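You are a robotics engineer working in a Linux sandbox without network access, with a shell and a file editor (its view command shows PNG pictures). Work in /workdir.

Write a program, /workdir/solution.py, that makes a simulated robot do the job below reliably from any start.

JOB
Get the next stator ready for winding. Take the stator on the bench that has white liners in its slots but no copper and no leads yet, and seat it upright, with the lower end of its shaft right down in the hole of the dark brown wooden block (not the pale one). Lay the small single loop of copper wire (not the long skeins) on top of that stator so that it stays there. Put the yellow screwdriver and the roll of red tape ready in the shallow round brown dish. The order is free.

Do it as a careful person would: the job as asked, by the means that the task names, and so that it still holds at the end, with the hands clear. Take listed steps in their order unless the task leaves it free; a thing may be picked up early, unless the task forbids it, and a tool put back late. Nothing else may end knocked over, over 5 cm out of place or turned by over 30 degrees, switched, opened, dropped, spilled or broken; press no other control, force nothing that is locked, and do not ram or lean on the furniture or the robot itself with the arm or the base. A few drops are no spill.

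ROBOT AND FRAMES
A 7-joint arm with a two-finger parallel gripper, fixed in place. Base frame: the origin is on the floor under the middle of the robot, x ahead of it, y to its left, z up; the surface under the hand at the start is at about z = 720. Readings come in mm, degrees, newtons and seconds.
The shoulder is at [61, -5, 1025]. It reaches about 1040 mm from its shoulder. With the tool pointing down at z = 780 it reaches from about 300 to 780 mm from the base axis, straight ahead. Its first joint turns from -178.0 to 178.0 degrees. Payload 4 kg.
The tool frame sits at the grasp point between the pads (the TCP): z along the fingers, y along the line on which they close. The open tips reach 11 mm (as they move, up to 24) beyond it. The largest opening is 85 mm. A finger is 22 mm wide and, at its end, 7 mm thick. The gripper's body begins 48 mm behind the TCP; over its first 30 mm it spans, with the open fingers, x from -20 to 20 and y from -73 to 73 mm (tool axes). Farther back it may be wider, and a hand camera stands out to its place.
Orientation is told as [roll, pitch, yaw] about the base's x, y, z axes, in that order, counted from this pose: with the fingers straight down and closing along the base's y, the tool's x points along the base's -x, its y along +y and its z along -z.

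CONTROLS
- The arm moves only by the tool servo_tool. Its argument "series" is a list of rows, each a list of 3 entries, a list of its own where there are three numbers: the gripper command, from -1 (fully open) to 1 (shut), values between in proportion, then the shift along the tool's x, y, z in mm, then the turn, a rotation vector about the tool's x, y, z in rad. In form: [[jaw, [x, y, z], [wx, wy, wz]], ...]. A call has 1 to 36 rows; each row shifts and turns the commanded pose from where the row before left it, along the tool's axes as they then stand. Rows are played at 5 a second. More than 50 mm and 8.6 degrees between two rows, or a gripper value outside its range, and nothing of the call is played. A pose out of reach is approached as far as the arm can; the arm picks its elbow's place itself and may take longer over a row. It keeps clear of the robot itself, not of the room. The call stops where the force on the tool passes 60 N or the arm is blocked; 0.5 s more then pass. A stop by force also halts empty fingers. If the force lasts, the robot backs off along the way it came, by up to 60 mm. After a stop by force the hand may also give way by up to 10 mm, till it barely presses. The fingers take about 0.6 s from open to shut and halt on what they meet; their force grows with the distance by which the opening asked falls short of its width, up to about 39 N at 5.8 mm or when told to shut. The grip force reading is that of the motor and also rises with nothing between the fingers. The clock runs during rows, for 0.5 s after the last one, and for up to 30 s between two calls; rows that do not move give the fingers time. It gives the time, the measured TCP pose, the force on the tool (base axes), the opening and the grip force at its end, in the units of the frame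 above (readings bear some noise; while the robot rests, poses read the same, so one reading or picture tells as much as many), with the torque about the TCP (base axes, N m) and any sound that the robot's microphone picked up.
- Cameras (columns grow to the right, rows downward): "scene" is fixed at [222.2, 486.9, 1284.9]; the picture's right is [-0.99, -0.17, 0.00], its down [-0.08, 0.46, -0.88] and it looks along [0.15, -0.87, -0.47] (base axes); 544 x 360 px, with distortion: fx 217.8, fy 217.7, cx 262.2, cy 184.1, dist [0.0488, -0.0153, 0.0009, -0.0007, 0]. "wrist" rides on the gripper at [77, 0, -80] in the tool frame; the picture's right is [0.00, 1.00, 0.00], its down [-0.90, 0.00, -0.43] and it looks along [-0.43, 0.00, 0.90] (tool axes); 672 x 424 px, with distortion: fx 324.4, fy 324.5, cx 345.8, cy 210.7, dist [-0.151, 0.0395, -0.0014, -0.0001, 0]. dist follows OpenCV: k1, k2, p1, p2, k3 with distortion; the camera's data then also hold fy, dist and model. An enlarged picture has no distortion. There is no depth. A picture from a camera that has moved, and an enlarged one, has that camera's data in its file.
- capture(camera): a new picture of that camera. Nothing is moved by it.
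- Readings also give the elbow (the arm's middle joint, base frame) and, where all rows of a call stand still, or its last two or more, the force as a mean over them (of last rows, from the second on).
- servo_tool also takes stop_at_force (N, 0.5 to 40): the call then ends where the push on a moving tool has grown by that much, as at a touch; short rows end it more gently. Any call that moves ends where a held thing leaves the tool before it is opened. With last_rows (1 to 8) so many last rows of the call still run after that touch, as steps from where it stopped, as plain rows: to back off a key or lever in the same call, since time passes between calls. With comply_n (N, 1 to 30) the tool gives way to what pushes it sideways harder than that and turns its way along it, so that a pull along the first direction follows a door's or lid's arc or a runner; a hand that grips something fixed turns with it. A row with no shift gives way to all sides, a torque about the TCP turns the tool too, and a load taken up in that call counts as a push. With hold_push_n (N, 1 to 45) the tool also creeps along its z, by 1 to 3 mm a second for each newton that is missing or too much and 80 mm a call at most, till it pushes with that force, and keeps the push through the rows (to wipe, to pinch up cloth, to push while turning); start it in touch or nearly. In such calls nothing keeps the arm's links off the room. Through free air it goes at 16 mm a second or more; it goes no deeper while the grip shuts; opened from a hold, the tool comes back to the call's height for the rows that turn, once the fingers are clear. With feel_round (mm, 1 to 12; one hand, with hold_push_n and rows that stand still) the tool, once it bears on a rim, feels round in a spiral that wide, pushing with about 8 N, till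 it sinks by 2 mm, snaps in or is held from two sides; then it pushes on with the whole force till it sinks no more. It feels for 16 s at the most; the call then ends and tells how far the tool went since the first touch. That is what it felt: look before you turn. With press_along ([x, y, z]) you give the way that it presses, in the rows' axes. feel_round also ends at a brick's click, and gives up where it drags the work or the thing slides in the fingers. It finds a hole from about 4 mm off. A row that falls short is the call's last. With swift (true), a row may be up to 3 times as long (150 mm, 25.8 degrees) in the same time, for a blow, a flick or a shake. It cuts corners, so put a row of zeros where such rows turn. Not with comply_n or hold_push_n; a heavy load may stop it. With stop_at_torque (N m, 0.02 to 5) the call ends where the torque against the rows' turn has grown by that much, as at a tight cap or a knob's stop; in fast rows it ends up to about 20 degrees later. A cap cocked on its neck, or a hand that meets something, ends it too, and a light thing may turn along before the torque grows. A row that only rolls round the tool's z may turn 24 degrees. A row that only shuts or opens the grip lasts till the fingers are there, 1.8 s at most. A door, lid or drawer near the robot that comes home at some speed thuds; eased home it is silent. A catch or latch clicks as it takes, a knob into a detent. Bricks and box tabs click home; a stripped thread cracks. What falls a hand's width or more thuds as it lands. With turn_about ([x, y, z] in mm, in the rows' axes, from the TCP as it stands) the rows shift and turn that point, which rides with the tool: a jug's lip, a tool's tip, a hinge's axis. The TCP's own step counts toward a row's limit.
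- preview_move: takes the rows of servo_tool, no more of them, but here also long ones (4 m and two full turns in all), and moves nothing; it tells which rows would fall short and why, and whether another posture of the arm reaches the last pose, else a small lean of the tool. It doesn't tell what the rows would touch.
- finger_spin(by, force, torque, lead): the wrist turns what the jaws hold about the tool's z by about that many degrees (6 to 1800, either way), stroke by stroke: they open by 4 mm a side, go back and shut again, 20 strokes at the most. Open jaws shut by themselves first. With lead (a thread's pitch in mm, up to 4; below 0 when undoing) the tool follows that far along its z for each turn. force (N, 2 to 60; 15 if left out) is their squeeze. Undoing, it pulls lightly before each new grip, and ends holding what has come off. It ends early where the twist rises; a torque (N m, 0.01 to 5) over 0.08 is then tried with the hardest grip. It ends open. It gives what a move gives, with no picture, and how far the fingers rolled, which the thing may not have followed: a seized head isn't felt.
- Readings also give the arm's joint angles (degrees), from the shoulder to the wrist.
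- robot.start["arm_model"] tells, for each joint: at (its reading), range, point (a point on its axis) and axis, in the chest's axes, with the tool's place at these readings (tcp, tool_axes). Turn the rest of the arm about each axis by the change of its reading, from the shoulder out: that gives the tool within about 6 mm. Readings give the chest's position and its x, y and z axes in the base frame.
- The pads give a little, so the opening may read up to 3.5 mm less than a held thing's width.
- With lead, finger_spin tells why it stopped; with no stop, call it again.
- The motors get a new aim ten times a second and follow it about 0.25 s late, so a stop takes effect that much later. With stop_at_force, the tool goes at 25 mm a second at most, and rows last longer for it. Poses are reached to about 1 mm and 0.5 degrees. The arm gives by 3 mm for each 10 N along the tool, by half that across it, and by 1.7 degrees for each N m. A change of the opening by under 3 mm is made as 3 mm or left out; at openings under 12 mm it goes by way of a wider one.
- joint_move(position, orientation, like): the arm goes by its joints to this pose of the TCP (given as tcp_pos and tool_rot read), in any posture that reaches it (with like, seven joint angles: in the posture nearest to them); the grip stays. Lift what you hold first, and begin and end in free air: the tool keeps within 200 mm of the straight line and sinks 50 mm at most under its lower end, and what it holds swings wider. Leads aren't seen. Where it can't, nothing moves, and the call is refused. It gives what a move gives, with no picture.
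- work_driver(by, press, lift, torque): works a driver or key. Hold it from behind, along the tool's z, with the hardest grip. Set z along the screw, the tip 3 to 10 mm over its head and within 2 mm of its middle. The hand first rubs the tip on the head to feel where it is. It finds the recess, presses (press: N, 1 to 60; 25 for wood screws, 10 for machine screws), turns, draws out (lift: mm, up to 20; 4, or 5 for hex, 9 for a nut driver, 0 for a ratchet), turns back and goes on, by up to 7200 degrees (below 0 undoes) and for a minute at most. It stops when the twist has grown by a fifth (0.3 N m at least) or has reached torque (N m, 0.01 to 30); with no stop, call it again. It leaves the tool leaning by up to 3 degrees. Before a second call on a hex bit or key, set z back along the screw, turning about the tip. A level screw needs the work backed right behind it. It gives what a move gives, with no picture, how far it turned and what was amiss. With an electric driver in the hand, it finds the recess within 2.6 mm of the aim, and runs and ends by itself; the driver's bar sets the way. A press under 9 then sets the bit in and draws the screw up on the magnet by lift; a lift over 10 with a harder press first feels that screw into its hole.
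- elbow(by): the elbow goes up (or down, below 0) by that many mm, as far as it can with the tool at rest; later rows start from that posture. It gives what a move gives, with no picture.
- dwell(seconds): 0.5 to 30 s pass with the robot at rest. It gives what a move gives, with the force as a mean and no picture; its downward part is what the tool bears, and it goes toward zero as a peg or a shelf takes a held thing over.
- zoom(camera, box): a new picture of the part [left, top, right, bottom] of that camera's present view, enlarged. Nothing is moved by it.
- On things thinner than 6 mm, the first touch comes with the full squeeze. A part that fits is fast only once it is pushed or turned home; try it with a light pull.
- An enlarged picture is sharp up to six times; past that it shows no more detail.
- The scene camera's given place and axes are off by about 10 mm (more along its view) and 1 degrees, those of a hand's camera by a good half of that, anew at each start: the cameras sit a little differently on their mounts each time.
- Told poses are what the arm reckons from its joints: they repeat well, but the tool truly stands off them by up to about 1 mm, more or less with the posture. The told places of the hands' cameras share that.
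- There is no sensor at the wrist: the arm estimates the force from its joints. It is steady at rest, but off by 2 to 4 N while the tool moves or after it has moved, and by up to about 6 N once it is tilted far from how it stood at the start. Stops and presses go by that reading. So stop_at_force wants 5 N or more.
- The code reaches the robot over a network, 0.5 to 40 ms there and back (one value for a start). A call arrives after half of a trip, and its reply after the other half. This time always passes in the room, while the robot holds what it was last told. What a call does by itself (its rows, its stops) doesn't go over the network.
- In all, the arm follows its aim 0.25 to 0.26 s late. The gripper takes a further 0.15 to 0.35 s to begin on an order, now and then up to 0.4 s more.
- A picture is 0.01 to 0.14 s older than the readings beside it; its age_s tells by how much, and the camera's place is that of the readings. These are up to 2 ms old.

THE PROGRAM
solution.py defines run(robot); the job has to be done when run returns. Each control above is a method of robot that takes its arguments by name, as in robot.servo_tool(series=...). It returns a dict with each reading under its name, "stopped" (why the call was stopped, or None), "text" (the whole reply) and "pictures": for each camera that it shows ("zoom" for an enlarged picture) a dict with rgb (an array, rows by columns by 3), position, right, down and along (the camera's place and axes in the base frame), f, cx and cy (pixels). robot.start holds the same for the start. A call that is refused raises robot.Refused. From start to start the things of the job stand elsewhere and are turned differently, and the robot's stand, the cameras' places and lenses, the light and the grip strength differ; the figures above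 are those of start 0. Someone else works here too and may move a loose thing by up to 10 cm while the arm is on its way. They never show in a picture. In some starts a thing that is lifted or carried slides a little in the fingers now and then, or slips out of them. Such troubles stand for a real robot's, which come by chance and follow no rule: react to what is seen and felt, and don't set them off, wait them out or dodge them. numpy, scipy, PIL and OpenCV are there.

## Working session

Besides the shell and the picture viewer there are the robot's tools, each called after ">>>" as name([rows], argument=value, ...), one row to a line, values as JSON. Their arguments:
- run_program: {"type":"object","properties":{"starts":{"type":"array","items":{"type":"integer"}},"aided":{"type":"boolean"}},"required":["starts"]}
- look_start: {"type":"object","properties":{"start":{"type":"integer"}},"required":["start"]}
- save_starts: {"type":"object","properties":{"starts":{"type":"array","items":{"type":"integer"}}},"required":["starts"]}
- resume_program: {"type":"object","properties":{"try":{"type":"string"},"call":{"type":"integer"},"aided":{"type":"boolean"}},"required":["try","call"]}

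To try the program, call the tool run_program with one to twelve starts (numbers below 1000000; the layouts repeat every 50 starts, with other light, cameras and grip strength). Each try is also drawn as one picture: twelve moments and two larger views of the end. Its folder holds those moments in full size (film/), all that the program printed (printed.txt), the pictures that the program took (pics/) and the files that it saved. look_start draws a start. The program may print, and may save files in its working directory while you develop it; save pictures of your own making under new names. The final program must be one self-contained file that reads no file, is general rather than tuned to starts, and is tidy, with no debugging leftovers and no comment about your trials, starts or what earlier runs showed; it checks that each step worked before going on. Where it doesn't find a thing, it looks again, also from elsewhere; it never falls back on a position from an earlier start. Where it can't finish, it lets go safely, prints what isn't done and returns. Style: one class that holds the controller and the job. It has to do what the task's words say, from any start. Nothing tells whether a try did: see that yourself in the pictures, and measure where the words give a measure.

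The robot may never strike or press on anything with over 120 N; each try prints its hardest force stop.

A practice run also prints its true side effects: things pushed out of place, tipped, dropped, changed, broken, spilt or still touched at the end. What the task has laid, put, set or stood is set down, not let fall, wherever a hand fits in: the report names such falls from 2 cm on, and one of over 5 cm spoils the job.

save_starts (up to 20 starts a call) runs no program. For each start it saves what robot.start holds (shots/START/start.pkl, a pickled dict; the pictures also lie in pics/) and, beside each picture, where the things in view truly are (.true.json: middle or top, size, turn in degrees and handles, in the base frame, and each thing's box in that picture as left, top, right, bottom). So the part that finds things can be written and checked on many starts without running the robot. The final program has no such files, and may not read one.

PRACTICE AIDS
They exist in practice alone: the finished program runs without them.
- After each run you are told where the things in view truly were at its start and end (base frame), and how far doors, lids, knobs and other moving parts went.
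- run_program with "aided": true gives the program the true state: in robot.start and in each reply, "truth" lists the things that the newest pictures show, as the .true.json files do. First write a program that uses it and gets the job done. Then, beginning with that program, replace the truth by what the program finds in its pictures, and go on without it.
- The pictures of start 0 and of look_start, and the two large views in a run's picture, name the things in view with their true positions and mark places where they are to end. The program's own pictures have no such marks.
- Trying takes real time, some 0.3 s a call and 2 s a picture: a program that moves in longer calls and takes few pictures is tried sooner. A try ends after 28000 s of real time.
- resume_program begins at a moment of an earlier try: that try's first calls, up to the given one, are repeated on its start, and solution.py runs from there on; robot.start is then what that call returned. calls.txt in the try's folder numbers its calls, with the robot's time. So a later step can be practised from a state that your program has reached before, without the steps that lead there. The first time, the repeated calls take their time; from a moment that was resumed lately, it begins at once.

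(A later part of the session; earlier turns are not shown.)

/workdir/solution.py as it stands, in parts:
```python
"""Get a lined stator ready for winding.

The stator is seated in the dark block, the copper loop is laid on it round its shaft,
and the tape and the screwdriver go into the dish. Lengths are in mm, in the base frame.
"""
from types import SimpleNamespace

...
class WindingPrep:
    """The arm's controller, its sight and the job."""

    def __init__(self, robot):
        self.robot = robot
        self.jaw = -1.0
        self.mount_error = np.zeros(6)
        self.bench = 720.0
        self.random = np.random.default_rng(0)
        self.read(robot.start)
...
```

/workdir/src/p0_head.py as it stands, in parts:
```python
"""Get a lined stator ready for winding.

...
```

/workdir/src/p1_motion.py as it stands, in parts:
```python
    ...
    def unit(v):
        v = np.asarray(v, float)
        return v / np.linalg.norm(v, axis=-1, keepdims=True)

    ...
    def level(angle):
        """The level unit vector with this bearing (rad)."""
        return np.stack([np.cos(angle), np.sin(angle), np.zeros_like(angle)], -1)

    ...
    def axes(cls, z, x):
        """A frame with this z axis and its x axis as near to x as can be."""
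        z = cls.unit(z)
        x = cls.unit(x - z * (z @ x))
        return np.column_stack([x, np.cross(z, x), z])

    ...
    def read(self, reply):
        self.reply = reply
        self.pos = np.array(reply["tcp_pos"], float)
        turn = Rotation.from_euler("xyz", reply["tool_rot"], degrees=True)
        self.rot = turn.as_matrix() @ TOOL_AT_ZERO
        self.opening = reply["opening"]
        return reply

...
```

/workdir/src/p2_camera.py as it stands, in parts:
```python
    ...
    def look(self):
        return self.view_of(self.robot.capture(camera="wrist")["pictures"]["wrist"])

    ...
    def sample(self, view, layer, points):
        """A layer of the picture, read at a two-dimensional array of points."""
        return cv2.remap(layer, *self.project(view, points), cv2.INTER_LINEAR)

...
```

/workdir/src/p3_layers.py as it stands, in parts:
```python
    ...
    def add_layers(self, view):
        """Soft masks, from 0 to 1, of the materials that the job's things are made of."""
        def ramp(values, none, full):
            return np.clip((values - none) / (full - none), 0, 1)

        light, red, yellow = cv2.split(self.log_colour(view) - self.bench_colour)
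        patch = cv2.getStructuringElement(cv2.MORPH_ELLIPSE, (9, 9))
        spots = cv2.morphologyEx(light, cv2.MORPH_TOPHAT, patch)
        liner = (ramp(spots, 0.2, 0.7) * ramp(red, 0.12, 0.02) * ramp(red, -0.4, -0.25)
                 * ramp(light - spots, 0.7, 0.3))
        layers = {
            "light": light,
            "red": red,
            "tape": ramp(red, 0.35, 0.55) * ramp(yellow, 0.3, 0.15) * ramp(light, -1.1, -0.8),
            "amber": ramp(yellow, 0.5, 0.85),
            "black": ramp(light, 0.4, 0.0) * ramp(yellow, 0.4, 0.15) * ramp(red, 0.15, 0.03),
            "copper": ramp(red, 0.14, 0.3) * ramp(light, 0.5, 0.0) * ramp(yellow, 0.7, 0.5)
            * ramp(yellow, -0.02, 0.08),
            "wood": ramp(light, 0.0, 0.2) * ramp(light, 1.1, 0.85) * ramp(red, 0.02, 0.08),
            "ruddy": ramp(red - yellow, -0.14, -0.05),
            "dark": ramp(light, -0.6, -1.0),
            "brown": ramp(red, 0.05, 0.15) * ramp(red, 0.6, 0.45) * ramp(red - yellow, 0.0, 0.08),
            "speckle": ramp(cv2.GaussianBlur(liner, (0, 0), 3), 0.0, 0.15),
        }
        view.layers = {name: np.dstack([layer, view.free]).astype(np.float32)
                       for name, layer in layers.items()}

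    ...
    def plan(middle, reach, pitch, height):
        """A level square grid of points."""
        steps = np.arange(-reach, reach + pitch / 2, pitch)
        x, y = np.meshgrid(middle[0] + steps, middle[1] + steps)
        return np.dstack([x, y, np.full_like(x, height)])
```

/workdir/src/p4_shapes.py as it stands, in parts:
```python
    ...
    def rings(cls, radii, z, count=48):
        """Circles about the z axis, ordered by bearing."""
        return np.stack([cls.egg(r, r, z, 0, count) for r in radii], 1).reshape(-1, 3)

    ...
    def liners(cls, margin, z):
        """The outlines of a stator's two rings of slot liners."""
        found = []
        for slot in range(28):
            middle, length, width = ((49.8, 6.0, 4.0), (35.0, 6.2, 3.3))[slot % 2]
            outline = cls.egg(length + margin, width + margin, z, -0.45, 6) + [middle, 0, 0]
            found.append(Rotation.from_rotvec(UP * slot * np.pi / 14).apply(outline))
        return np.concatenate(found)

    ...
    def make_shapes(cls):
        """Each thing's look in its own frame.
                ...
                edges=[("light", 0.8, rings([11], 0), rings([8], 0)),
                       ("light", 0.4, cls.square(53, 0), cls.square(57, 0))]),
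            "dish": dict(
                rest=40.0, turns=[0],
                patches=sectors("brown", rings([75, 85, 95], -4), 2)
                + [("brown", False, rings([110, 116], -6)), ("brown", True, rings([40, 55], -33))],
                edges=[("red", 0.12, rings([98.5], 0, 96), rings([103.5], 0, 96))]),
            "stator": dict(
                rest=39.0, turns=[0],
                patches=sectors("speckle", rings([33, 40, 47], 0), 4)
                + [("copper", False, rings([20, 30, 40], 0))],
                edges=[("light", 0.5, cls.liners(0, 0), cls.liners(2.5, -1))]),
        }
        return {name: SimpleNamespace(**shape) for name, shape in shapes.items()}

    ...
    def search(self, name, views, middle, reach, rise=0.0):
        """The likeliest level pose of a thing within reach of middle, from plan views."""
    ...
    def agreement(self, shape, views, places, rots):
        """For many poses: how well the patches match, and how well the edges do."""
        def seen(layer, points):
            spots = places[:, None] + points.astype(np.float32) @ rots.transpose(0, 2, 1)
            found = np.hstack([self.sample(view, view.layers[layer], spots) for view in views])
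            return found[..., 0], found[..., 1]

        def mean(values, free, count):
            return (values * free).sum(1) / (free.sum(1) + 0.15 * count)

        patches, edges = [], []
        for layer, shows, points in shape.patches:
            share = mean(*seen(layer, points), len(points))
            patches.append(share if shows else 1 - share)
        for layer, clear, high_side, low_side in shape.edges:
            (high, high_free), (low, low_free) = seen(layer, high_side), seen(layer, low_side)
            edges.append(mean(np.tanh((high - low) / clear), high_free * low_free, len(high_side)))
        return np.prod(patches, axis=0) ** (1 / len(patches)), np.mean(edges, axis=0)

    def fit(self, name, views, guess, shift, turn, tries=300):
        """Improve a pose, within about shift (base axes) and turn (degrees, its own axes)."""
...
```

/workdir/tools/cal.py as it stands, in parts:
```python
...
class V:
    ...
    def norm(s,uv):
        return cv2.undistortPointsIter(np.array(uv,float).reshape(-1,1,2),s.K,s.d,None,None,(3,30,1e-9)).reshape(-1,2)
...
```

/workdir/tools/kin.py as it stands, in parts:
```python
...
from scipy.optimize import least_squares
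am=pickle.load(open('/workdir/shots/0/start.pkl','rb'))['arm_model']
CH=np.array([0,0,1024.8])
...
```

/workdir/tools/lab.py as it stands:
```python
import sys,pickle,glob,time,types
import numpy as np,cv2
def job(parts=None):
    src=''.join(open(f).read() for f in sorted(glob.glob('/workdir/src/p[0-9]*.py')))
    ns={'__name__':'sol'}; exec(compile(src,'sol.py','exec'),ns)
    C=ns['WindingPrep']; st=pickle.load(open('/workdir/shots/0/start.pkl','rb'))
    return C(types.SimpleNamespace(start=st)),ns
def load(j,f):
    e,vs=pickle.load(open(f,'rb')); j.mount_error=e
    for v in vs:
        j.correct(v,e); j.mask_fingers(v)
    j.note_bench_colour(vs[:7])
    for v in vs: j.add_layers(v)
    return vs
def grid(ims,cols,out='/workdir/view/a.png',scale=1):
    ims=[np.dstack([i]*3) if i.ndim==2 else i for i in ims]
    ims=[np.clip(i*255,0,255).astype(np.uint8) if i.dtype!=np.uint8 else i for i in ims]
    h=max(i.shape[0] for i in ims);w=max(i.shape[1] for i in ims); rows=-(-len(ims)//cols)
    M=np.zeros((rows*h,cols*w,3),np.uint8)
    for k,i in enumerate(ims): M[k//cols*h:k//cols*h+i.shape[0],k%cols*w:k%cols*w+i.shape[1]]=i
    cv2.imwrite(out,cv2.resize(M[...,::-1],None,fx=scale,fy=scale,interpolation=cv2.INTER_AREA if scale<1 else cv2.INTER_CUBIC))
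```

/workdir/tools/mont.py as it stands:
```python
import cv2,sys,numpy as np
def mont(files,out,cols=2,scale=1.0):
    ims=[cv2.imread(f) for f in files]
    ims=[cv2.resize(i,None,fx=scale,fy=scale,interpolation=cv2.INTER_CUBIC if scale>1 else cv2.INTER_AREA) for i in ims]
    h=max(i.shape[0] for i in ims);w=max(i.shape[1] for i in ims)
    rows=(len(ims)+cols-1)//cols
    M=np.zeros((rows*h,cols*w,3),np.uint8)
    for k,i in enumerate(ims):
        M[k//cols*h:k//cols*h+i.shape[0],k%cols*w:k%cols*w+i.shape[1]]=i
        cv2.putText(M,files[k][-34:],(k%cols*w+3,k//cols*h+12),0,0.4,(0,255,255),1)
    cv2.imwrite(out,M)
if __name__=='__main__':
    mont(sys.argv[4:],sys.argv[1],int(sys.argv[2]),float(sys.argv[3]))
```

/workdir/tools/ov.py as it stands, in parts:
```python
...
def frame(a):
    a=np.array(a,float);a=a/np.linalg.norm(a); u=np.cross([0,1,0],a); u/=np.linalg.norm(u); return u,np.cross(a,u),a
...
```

View /workdir/view/a.png

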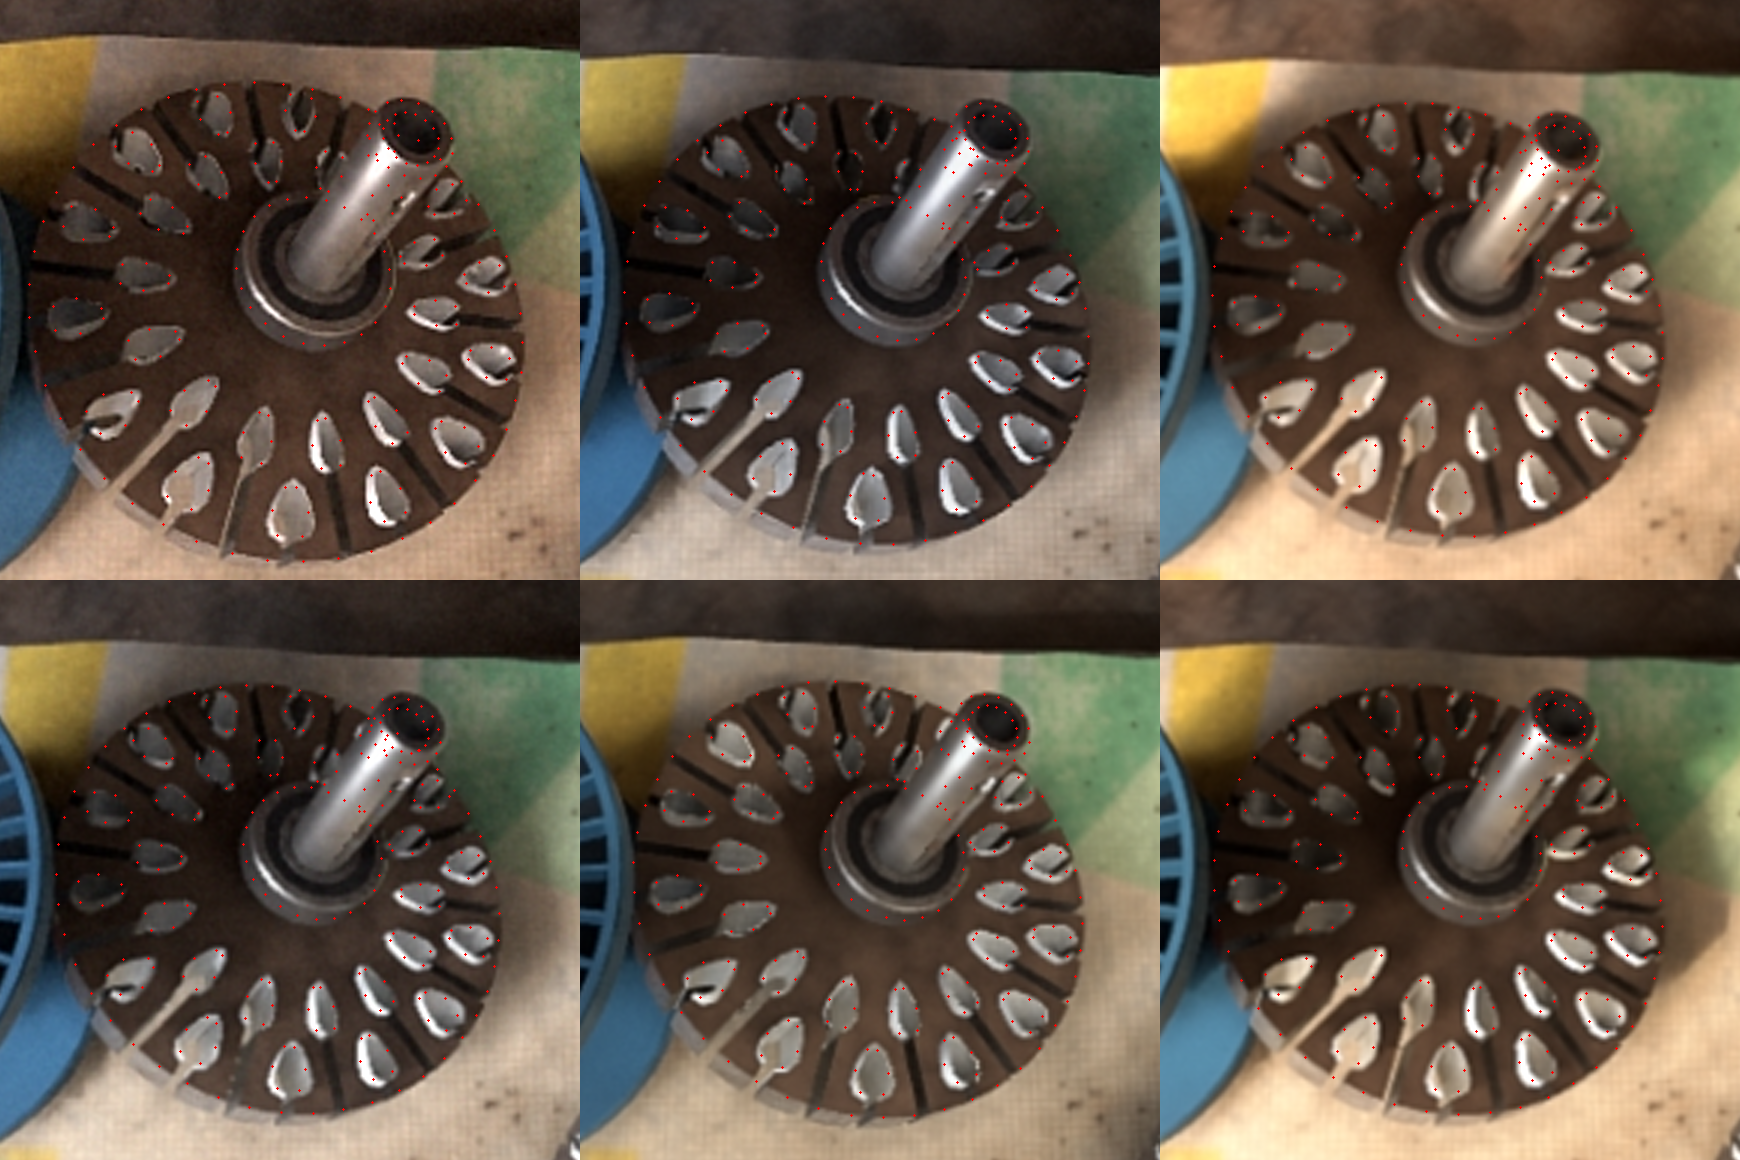

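```bash
cd /workdir; cat > /tmp/t3.py <<'E'
import sys; sys.path.insert(0,'tools')
from lab import *
from types import SimpleNamespace as NS
from scipy.spatial.transform import Rotation as Rot
from scipy.optimize import minimize
np.set_printoptions(precision=2,suppress=True,linewidth=150)
j,ns=job()
a=np.array([0.122,-0.302,0.9455]); a/=np.linalg.norm(a)
D=[]
for s in (1,3,5,6,9,13):
    vs=load(j,'runs/010_start%s/views.pkl'%s); T=vs[-1].truth
    c=np.array(T['lined stator']['centre']); face=c+(40-57)*a
    V=[vs[k] for k in (4,5,6,7,8)]
    for v in V:
        L=v.layers; L['pale']=L['light'].copy(); L['pale'][...,0]-=2.5*L['red'][...,0]
    D.append([V,NS(place=face+[-1.5,1,0],rot=j.axes(a,j.level(np.radians(23.3)))),c])
def liners(p,m,z):
    F=[]
    for k in range(28):
        mid,l,w=(p[0:3],p[3:6])[k%2]
        F.append(Rot.from_rotvec([0,0,k*np.pi/14]).apply(j.egg(l+m,w+m,z,-0.45,6)+[mid,0,0]))
    return np.concatenate(F)
def setp(p):
    j.shapes['stator'].patches=[('speckle',True,j.rings([40],0,4))]
    j.shapes['stator'].edges=[('pale',1.0,liners(p,0,0),liners(p,2.2,-1))]
p=np.array([49.8,6,4,35,6.2,3.3])
for it in range(3):
    setp(p)
    for d in D: d[1]=j.fit('stator',d[0],d[1],[1,1,1],[1.5,1.5,1.5])
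    def f(q):
        setp(q); return -np.mean([j.agreement(j.shapes['stator'],d[0],d[1].place[None].astype(np.float32),d[1].rot[None].astype(np.float32))[1][0] for d in D])
    o=minimize(f,p,method='Powell',options=dict(xtol=0.02,ftol=1e-4)); p=o.x; print(p,o.fun)
for V,f,c in D:
    print(f.rot.T@(c-f.place),f.rot[:,2],f.edges)
    # shaft top height
    best=[]
    for h in np.arange(68,80,.5):
        for dx in np.arange(-3,3.1,.5):
            for dy in np.arange(-3,3.1,.5): best.append((dx,dy,h))
    B=np.array(best); sh=NS(patches=[('speckle',True,j.rings([40],0,4))],edges=[('light',0.8,j.rings([6.4],0,16),j.rings([4.2],0,16))])
    e=j.agreement(sh,V,(f.place+B@f.rot.T).astype(np.float32),np.repeat(f.rot[None],len(B),0).astype(np.float32))[1]
    print('   top',B[e.argmax()],e.max())
E
python3 /tmp/t3.py
```

```text
[50.41  6.45  4.03 35.3   6.59  3.28] -0.57402784
[50.55  6.53  4.03 35.35  6.62  3.32] -0.5803005
[50.55  6.53  4.03 35.36  6.62  3.32] -0.58117515
[ 0.4  -0.54 18.89] [ 0.14 -0.29  0.95] 0.6052228
   top [ 0.5  0.  75.5] 0.5797972
[-0.35  0.24 19.4 ] [ 0.14 -0.29  0.95] 0.5808461
   top [ 1.  -0.5 75.5] 0.5482467
[ 0.65 -0.88 18.79] [ 0.14 -0.29  0.95] 0.54679143
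   top [ 1.  -0.5 76. ] 0.5359541
[ 0.79 -1.83 18.78] [ 0.14 -0.29  0.95] 0.6250135
   top [ 0.5 -0.5 76. ] 0.59832823
[ 0.   -1.43 18.63] [ 0.14 -0.29  0.95] 0.52720284
   top [ 0.5 -0.5 76. ] 0.54331064
[ 1.32 -1.45 18.34] [ 0.14 -0.29  0.95] 0.6019119
   top [ 1.  -0.5 75.5] 0.63994193
```

```bash
cd /workdir; python3 - <<'E'
s=open('/workdir/src/p4_shapes.py').read()
s=s.replace("((49.8, 6.0, 4.0), (35.0, 6.2, 3.3))","((50.5, 6.5, 4.0), (35.4, 6.6, 3.3))")
s=s.replace('''rest=39.0, turns=[0],''','''rest=38.0, turns=[0],''')
s=s.replace('''edges=[("light", 0.5, cls.liners(0, 0), cls.liners(2.5, -1))]),''','''edges=[("pale", 1.0, cls.liners(0, 0), cls.liners(2.2, -1)),
                       ("light", 0.8, rings([6.4], 75.7, 24), rings([4.2], 75.7, 24))]),''')
s=s.replace('''            edges.append(mean(np.tanh((high - low) / clear), high_free * low_free, len(high_side)))
        return np.prod(patches, axis=0) ** (1 / len(patches)), np.mean(edges, axis=0)
''','''            edges.append([np.tanh((high - low) / clear), high_free * low_free])
        contrast, free = np.concatenate(edges, axis=-1)
        return (np.prod(patches, axis=0) ** (1 / len(patches)),
                mean(contrast, free, free.shape[1] / len(views)))
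''')
open('/workdir/src/p4_shapes.py','w').write(s)
s=open('/workdir/src/p3_layers.py').read()
s=s.replace('''            "red": red,\n''','''            "red": red,\n            "pale": light - 2.5 * red,\n''')
open('/workdir/src/p3_layers.py','w').write(s)
E
cat > /tmp/t4.py <<'E'
import sys; sys.path.insert(0,'tools')
from lab import *
from types import SimpleNamespace as NS
np.set_printoptions(precision=1,suppress=True,linewidth=150)
j,ns=job()
a=np.array([0.135,-0.29,0.947]); a/=np.linalg.norm(a)
for s in (1,3,5,6,9,13):
    vs=load(j,'runs/010_start%s/views.pkl'%s); T=vs[-1].truth
    c=np.array(T['lined stator']['centre']); face=c-18.8*a
    for idx in ([7],[4,5,6]):
        V=[vs[k] for k in idx]
        g=j.search('stator',V,face+[30,-40,0],120)
        out=[];t=time.time()
        for rep in range(6):
            f=j.fit('stator',V,g,[8,8,2],[22,22,20],3000)
            out.append('%.2f/%.0f/%.0f'%(f.edges,np.linalg.norm(f.place-face),np.degrees(np.arccos(f.rot[:,2]@a))))
        print(s,idx,'%.2f'%g.score,g.place-face,' '.join(out),'%.1fs'%((time.time()-t)/6))
E
python3 /tmp/t4.py
```

```text
1 [7] 0.06 [-10.    5.   -0.2] 0.63/2/1 0.62/1/1 0.62/1/1 0.63/2/1 0.63/2/1 0.63/2/1 0.2s
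1 [4, 5, 6] 0.47 [ 0.   2.5 -0.2] 0.53/1/1 0.53/1/1 0.53/1/0 0.53/1/1 0.53/1/1 0.53/1/1 0.6s
3 [7] 0.08 [-7.5  5.  -0.2] 0.61/1/1 0.61/0/1 0.62/1/1 0.61/1/1 0.62/1/1 0.61/1/1 0.2s
3 [4, 5, 6] 0.38 [-2.5  2.5 -0.2] 0.48/1/1 0.48/1/1 0.48/0/1 0.48/1/1 0.48/1/1 0.48/1/1 0.5s
5 [7] 0.04 [-7.5  2.5 -0.2] 0.60/2/1 0.59/1/1 0.60/2/1 0.60/2/1 0.59/1/1 0.60/2/1 0.2s
5 [4, 5, 6] 0.28 [ 0.   2.5 -0.2] 0.46/1/1 0.46/1/1 0.46/1/1 0.46/1/1 0.46/1/1 0.46/1/1 0.5s
6 [7] 0.07 [-7.5  2.5 -0.2] 0.60/2/1 0.60/3/1 0.60/2/1 0.60/2/1 0.60/3/1 0.60/3/1 0.2s
6 [4, 5, 6] 0.46 [-2.5  5.  -0.2] 0.52/3/1 0.52/3/1 0.52/3/1 0.52/2/1 0.52/3/1 0.52/3/1 0.5s
9 [7] 0.04 [ 2.5 -2.5 -0.2] 0.59/2/1 0.60/2/1 0.60/3/0 0.60/3/1 0.57/1/1 0.58/1/0 0.2s
9 [4, 5, 6] 0.39 [ 5.   0.  -0.2] 0.47/2/1 0.47/2/1 0.47/2/1 0.47/2/1 0.47/2/1 0.47/2/1 0.5s
13 [7] 0.08 [-2.5 -2.5 -0.2] 0.61/3/1 0.61/2/1 0.61/2/1 0.61/2/1 0.61/3/1 0.61/3/1 0.2s
13 [4, 5, 6] 0.43 [-2.5  2.5 -0.2] 0.51/3/1 0.50/1/1 0.50/1/1 0.50/1/1 0.51/2/1 0.51/2/1 0.5s
```

```bash
cd /workdir; cat > /tmp/k.py <<'E'
import sys; sys.path.insert(0,'tools')
from lab import *; from kin import *
np.set_printoptions(precision=1,suppress=True,linewidth=150)
j,ns=job()
a=np.array([0.135,-0.29,0.947]); a/=np.linalg.norm(a)
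for dy in (0,100):
  G=np.array([913,25+dy,806.])
  for be in (38,50,60):
    for az in (-25,-12,5):
        e=j.level(np.radians(az)); e=j.unit(e-a*(a@e)); b=np.radians(be)
        R=j.axes(-np.cos(b)*a+np.sin(b)*e,a); out=''
        for q3 in (-70,-35,0,35,70):
            q,err=ik(G,R,np.array([-q3*.3,60,q3,60,0,10,0.]),q3)
            t=tau(q,11); P=fk(q)[2]
            out+=' | %4.1f %4.1f ez%4.0f'%(abs(t[0]),abs(t[1]),P[3][2])
        print(dy,be,az,'d=%.0f'%np.linalg.norm(G-309*R[:,2]-[61,-5,1025]),out)
print(am)
E
python3 /tmp/k.py; grep -n "blocked" -B3 -A3 runs/006_start0/printed.txt | head -50
```

```text
0 38 -25 d=716  | 40.2  5.6 ez1084 | 40.3  3.8 ez1121 | 40.4  0.6 ez1138 | 40.2  3.1 ez1127 | 39.9  5.9 ez1090
0 38 -12 d=702  | 39.3  8.4 ez1088 | 39.6  5.9 ez1138 | 40.0  1.5 ez1158 | 39.8  3.2 ez1144 | 39.4  6.7 ez1095
0 38 5 d=701  | 38.9  9.9 ez1079 | 39.4  7.2 ez1130 | 39.9  2.9 ez1151 | 40.0  1.9 ez1136 | 39.7  5.5 ez1086
0 50 -25 d=669  | 38.3  9.6 ez1093 | 38.8  5.7 ez1164 | 39.1  0.2 ez1191 | 38.4  6.5 ez1170 | 37.2 11.3 ez1101
0 50 -12 d=649  | 37.0 12.0 ez1093 | 38.0  7.6 ez1173 | 38.6  1.0 ez1202 | 38.1  5.9 ez1179 | 36.9 11.2 ez1101
0 50 5 d=648  | 36.2 13.8 ez1080 | 37.5  9.4 ez1162 | 38.6  2.7 ez1192 | 38.4  4.3 ez1168 | 37.5  9.6 ez1088
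0 60 -25 d=637  | 37.3 10.8 ez1082 | 38.1  6.0 ez1169 | 38.3  0.9 ez1201 | 37.1  8.2 ez1176 | 35.4 13.8 ez1091
0 60 -12 d=614  | 35.8 13.4 ez1079 | 37.1  8.1 ez1176 | 37.9  0.5 ez1210 | 36.9  7.3 ez1182 | 35.1 13.4 ez1089
0 60 5 d=612  | 34.6 15.4 ez1063 | 36.4 10.2 ez1162 | 37.8  2.5 ez1197 | 37.4  5.4 ez1169 | 36.0 11.6 ez1072
100 38 -25 d=727  | 40.9  3.3 ez1074 | 40.9  2.3 ez1099 | 40.9  0.2 ez1111 | 40.8  2.4 ez1104 | 40.6  4.5 ez1080
100 38 -12 d=707  | 39.9  7.5 ez1085 | 40.1  5.1 ez1131 | 40.3  1.1 ez1150 | 40.2  3.3 ez1137 | 39.8  6.7 ez1091
100 38 5 d=699  | 39.1  9.7 ez1081 | 39.6  7.0 ez1134 | 40.1  2.4 ez1155 | 40.0  2.6 ez1140 | 39.7  6.3 ez1087
100 50 -25 d=685  | 39.3  7.9 ez1086 | 39.6  4.6 ez1148 | 39.7  0.8 ez1173 | 39.0  6.5 ez1154 | 38.0 10.8 ez1093
100 50 -12 d=658  | 37.8 11.0 ez1090 | 38.6  6.8 ez1166 | 39.1  0.4 ez1194 | 38.4  6.3 ez1172 | 37.2 11.4 ez1097
100 50 5 d=647  | 36.6 13.4 ez1081 | 37.8  8.8 ez1163 | 38.8  2.1 ez1193 | 38.4  5.0 ez1169 | 37.4 10.4 ez1089
100 60 -25 d=658  | 38.4  9.1 ez1075 | 39.0  4.9 ez1153 | 39.0  1.6 ez1183 | 37.8  8.3 ez1160 | 36.2 13.5 ez1083
100 60 -12 d=627  | 36.7 12.2 ez1076 | 37.8  7.1 ez1168 | 38.4  0.2 ez1201 | 37.2  7.9 ez1174 | 35.4 13.8 ez1084
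100 60 5 d=613  | 35.2 14.8 ez1063 | 36.9  9.5 ez1162 | 38.1  1.7 ez1197 | 37.4  6.3 ez1169 | 35.8 12.5 ez1072
{'at': [12.25, 29.21, 43.04, 81.01, -19.94, 77.53, -148.61], 'range': [[-175.0, 175.0], [-126.0, 126.0], [-175.0, 175.0], [2.0, 145.0], [-175.0, 175.0], [-117.0, 117.0], [-175.0, 175.0]], 'point': [[60.0, 0.0, -128.4], [61.1, -5.3, 0.0], [162.8, 10.3, 183.6], [265.9, 37.5, 365.1], [442.3, -63.2, 318.0], [530.6, -117.0, 295.2], [530.7, -116.9, 127.7]], 'axis': [[0.0, 0.0, 1.0], [-0.2122, 0.9772, 0.0], [-0.4769, -0.1036, -0.8729], [0.4271, 0.8406, -0.3331], [-0.8333, 0.5089, 0.2158], [0.5212, 0.8535, 0.0], [-0.0001, 0.0001, 1.0]], 'slides': [False, False, False, False, False, False, False], 'tcp': [530.8, -116.9, -14.3], 'tool_axes': [[-1.0, 0.0004, -0.0001], [0.0004, 1.0, -0.0001], [0.0001, -0.0001, -1.0]]}
18-    {'name': 'insulating tape', 'centre': [373.0, -572.0, 729.0], 'yaw': 67.0, 'tilt': 0, 'foot_top_z': [720.0, 739.0]}
19-    {'name': 'lined stator', 'centre': [909.0, 33.0, 776.0], 'yaw': -81.0, 'tilt': 19, 'foot_top_z': [697.0, 855.0]}
20-    {'name': 'small copper coil', 'centre': [714.0, -33.0, 723.0], 'corners': [[754.0, -38.0, 723.0], [751.0, -21.0, 723.0], [678.0, -20.0, 723.0], [686.0, -55.0, 723.0]], 'top_z': 723.0}
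21:stopped stopped in row 5: the arm was blocked; the commanded pose is now the measured one
22-move [912.7  24.2 835.3] -> [907.9  25.8 806. ] [-20.2, 27.9, 170.0] F [0.0, 0.3, -0.1] T [-0.23, -0.09, -0.17] op 14.4 q [-8.9, 72.3, -16.3, 36.2, -5.2, 43.9, 5.7]
23-    {'name': 'taped screwdriver', 'centre': [706.0, -168.0, 729.0], 'yaw': 21.0, 'tilt': 30, 'foot_top_z': [712.0, 747.0]}
24-    {'name': 'insulating tape', 'centre': [373.0, -572.0, 729.0], 'yaw': 67.0, 'tilt': 0, 'foot_top_z': [720.0, 739.0]}
--
37-chest position: [0.2, 0.1, 1024.7]
38-chest axes: [[1.0, 0.0, -0.0001], [0.0, 1.0, 0.0], [0.0001, 0.0, 1.0]]
39-stops so far: 1
40:stopped stopped in row 9: the arm was blocked; the commanded pose is now the measured one
41-move [892.7  24.2 885.3] -> [877.4  26.7 805.9] [-19.8, 24.7, 170.1] F [0.9, -0.1, -4.1] T [-0.32, -0.18, -0.2] op 14.4 q [-9.7, 68.7, -15.9, 43.4, -5.6, 43.5, 4.8]
42-move [740  70 900] -> [738.8  69.3 900.9] [-0.9, 37.7, -150.5] F [0.5, 0.3, -12.9] T [0.07, -0.15, -0.17] op 14.4 q [-21.5, 45.0, -31.4, 87.9, 2.4, 19.4, 32.3]
43-    {'name': 'taped screwdriver', 'centre': [706.0, -168.0, 729.0], 'yaw': 21.0, 'tilt': 30, 'foot_top_z': [712.0, 747.0]}
```

```bash
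cd /workdir; cat > /tmp/p.py <<'E'
import sys; sys.path.insert(0,'tools')
from lab import *
j,ns=job()
vs=load(j,'runs/010_start1/views.pkl')
ims=[]
for z in (724,762,812):
  for k in (5,7,6):
    P=j.plan([870,50],180,0.6,z); im=j.sample(vs[k],vs[k].rgb,P).copy()
    for x in range(700,1051,50):
        u=int((x-690)/.6); cv2.line(im,(u,0),(u,600),(0,255,255),1); cv2.putText(im,str(x),(u+2,12),0,.45,(255,0,255),1)
    for y in range(-100,231,50):
        u=int((y+130)/.6); cv2.line(im,(0,u),(600,u),(0,255,255),1); cv2.putText(im,str(y),(2,u-2),0,.45,(255,0,255),1)
    ims.append(im)
grid(ims,3,scale=0.9)
E
python3 /tmp/p.py
```

```text
(no output)
```

View /workdir/view/a.png

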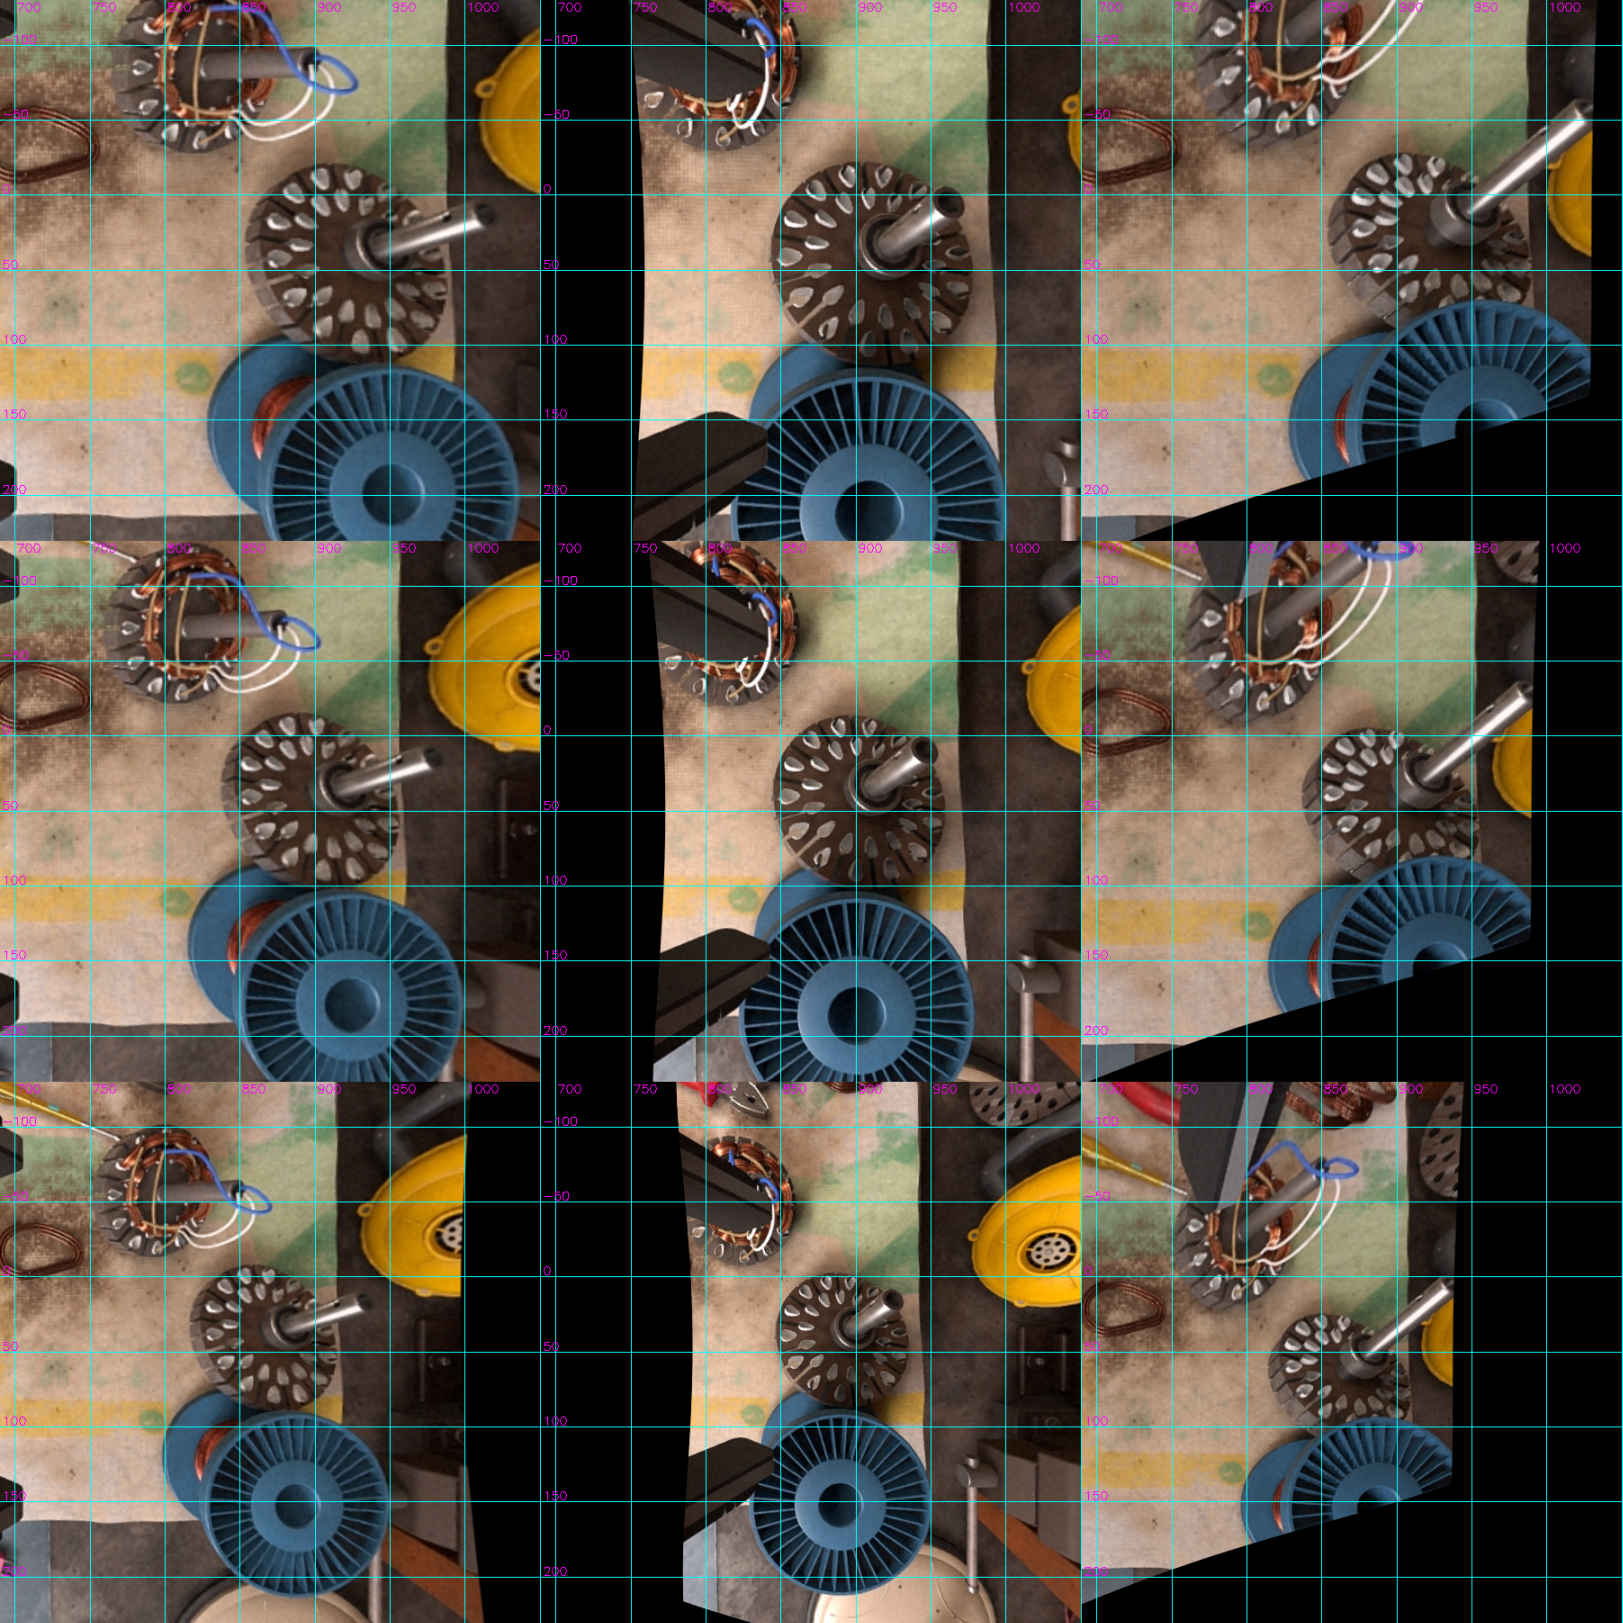

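```bash
cd /workdir; cat > src/p0_head.py <<'E'
"""Get a lined stator ready for winding.

The tape and the screwdriver go into the dish, the stator is seated in the dark block,
and the copper loop is laid on it, round its shaft. Everything is found with the hand's
camera. Lengths are in mm and, unless said otherwise, in the base frame.
"""
from types import SimpleNamespace

import cv2
import numpy as np
from scipy.optimize import least_squares
from scipy.spatial.transform import Rotation

UP = np.array([0.0, 0.0, 1.0])
TOOL_AT_ZERO = np.diag([-1.0, 1.0, -1.0])
BENCH = 720.0
BENCH_MIDDLE = np.array([620.0, -220.0, BENCH])
CLUTTER = 48.0                      # the height of the low things on the bench
SHAFT_END, BEARING_TOP, SHAFT_TOP = -38.3, 18.7, 75.7   # along the stator, from its liners
HOLE_DEPTH = 20.0

# The bench is looked over from these places: x, y, distance, heading, slant (degrees).
SURVEY = [(430, -430, 420, -45, 10), (420, -40, 420, 0, 10), (700, -120, 400, -70, -5),
          (800, 30, 360, 0, -15), (680, 40, 340, 70, 20)]


class WindingPrep:
    """The arm's controller, its sight and the job."""

    def __init__(self, robot):
        self.robot = robot
        self.jaw = -1.0
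        self.read(robot.start)
        lens, arm = robot.start["pictures"]["wrist"], robot.start["arm_model"]
        self.lens_place = self.rot.T @ (np.array(lens["position"]) - self.pos)
        self.lens_along = self.rot.T @ np.array(lens["along"])
        self.shoulder = np.array(arm["point"][1]) + robot.start["chest position"]
        self.hand_length = np.linalg.norm(np.subtract(arm["tcp"], arm["point"][5]))
        self.mount_error = np.zeros(6)
        self.bench_colour = None
        self.shapes = self.make_shapes()
        self.random = np.random.default_rng(0)
        self.things = {}
        self.held = None
E
python3 - <<'E'
import pickle
st=pickle.load(open('/workdir/shots/0/start.pkl','rb')); print({k:v for k,v in st.items() if k not in('pictures','arm_model','text')})
E
python3 - <<'E'
import sys,pickle,glob
sys.path.insert(0,'/workdir/tools')
print(sorted(glob.glob('/workdir/runs/009_start0/*'))[:30])
E
python3 tools/mont.py view/a.png 3 0.8 $(ls runs/009_start0/pics/*wrist*.png | head -9)
```

```text
{'stopped': None, 'time_s': 0.0, 'tcp_pos': [530.8, -116.8, 1010.6], 'tool_rot': [0.0, 0.0, 0.0], 'ft_force': [0.0, 0.0, 0.0], 'wrist_torque': [0.0, 0.0, 0.0], 'opening': 85.2, 'gripper_force': 0.0, 'joint angles': [12.3, 29.2, 43.0, 81.0, -19.9, 77.5, -148.6], 'elbow': [266.0, 37.0, 1390.1], 'chest position': [0.1, 0.1, 1024.7], 'chest axes': [[1.0, 0.0, 0.0], [0.0, 1.0, 0.0], [0.0, 0.0, 1.0]]}
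['/workdir/runs/009_start0/b.pkl', '/workdir/runs/009_start0/b2.pkl', '/workdir/runs/009_start0/c.pkl', '/workdir/runs/009_start0/calls.txt', '/workdir/runs/009_start0/d.pkl', '/workdir/runs/009_start0/ds.pkl', '/workdir/runs/009_start0/e.pkl', '/workdir/runs/009_start0/f.pkl', '/workdir/runs/009_start0/film', '/workdir/runs/009_start0/film.png', '/workdir/runs/009_start0/fs.pkl', '/workdir/runs/009_start0/g.pkl', '/workdir/runs/009_start0/gs.pkl', '/workdir/runs/009_start0/h.pkl', '/workdir/runs/009_start0/hs.pkl', '/workdir/runs/009_start0/pics', '/workdir/runs/009_start0/printed.txt', '/workdir/runs/009_start0/solution.py']
```

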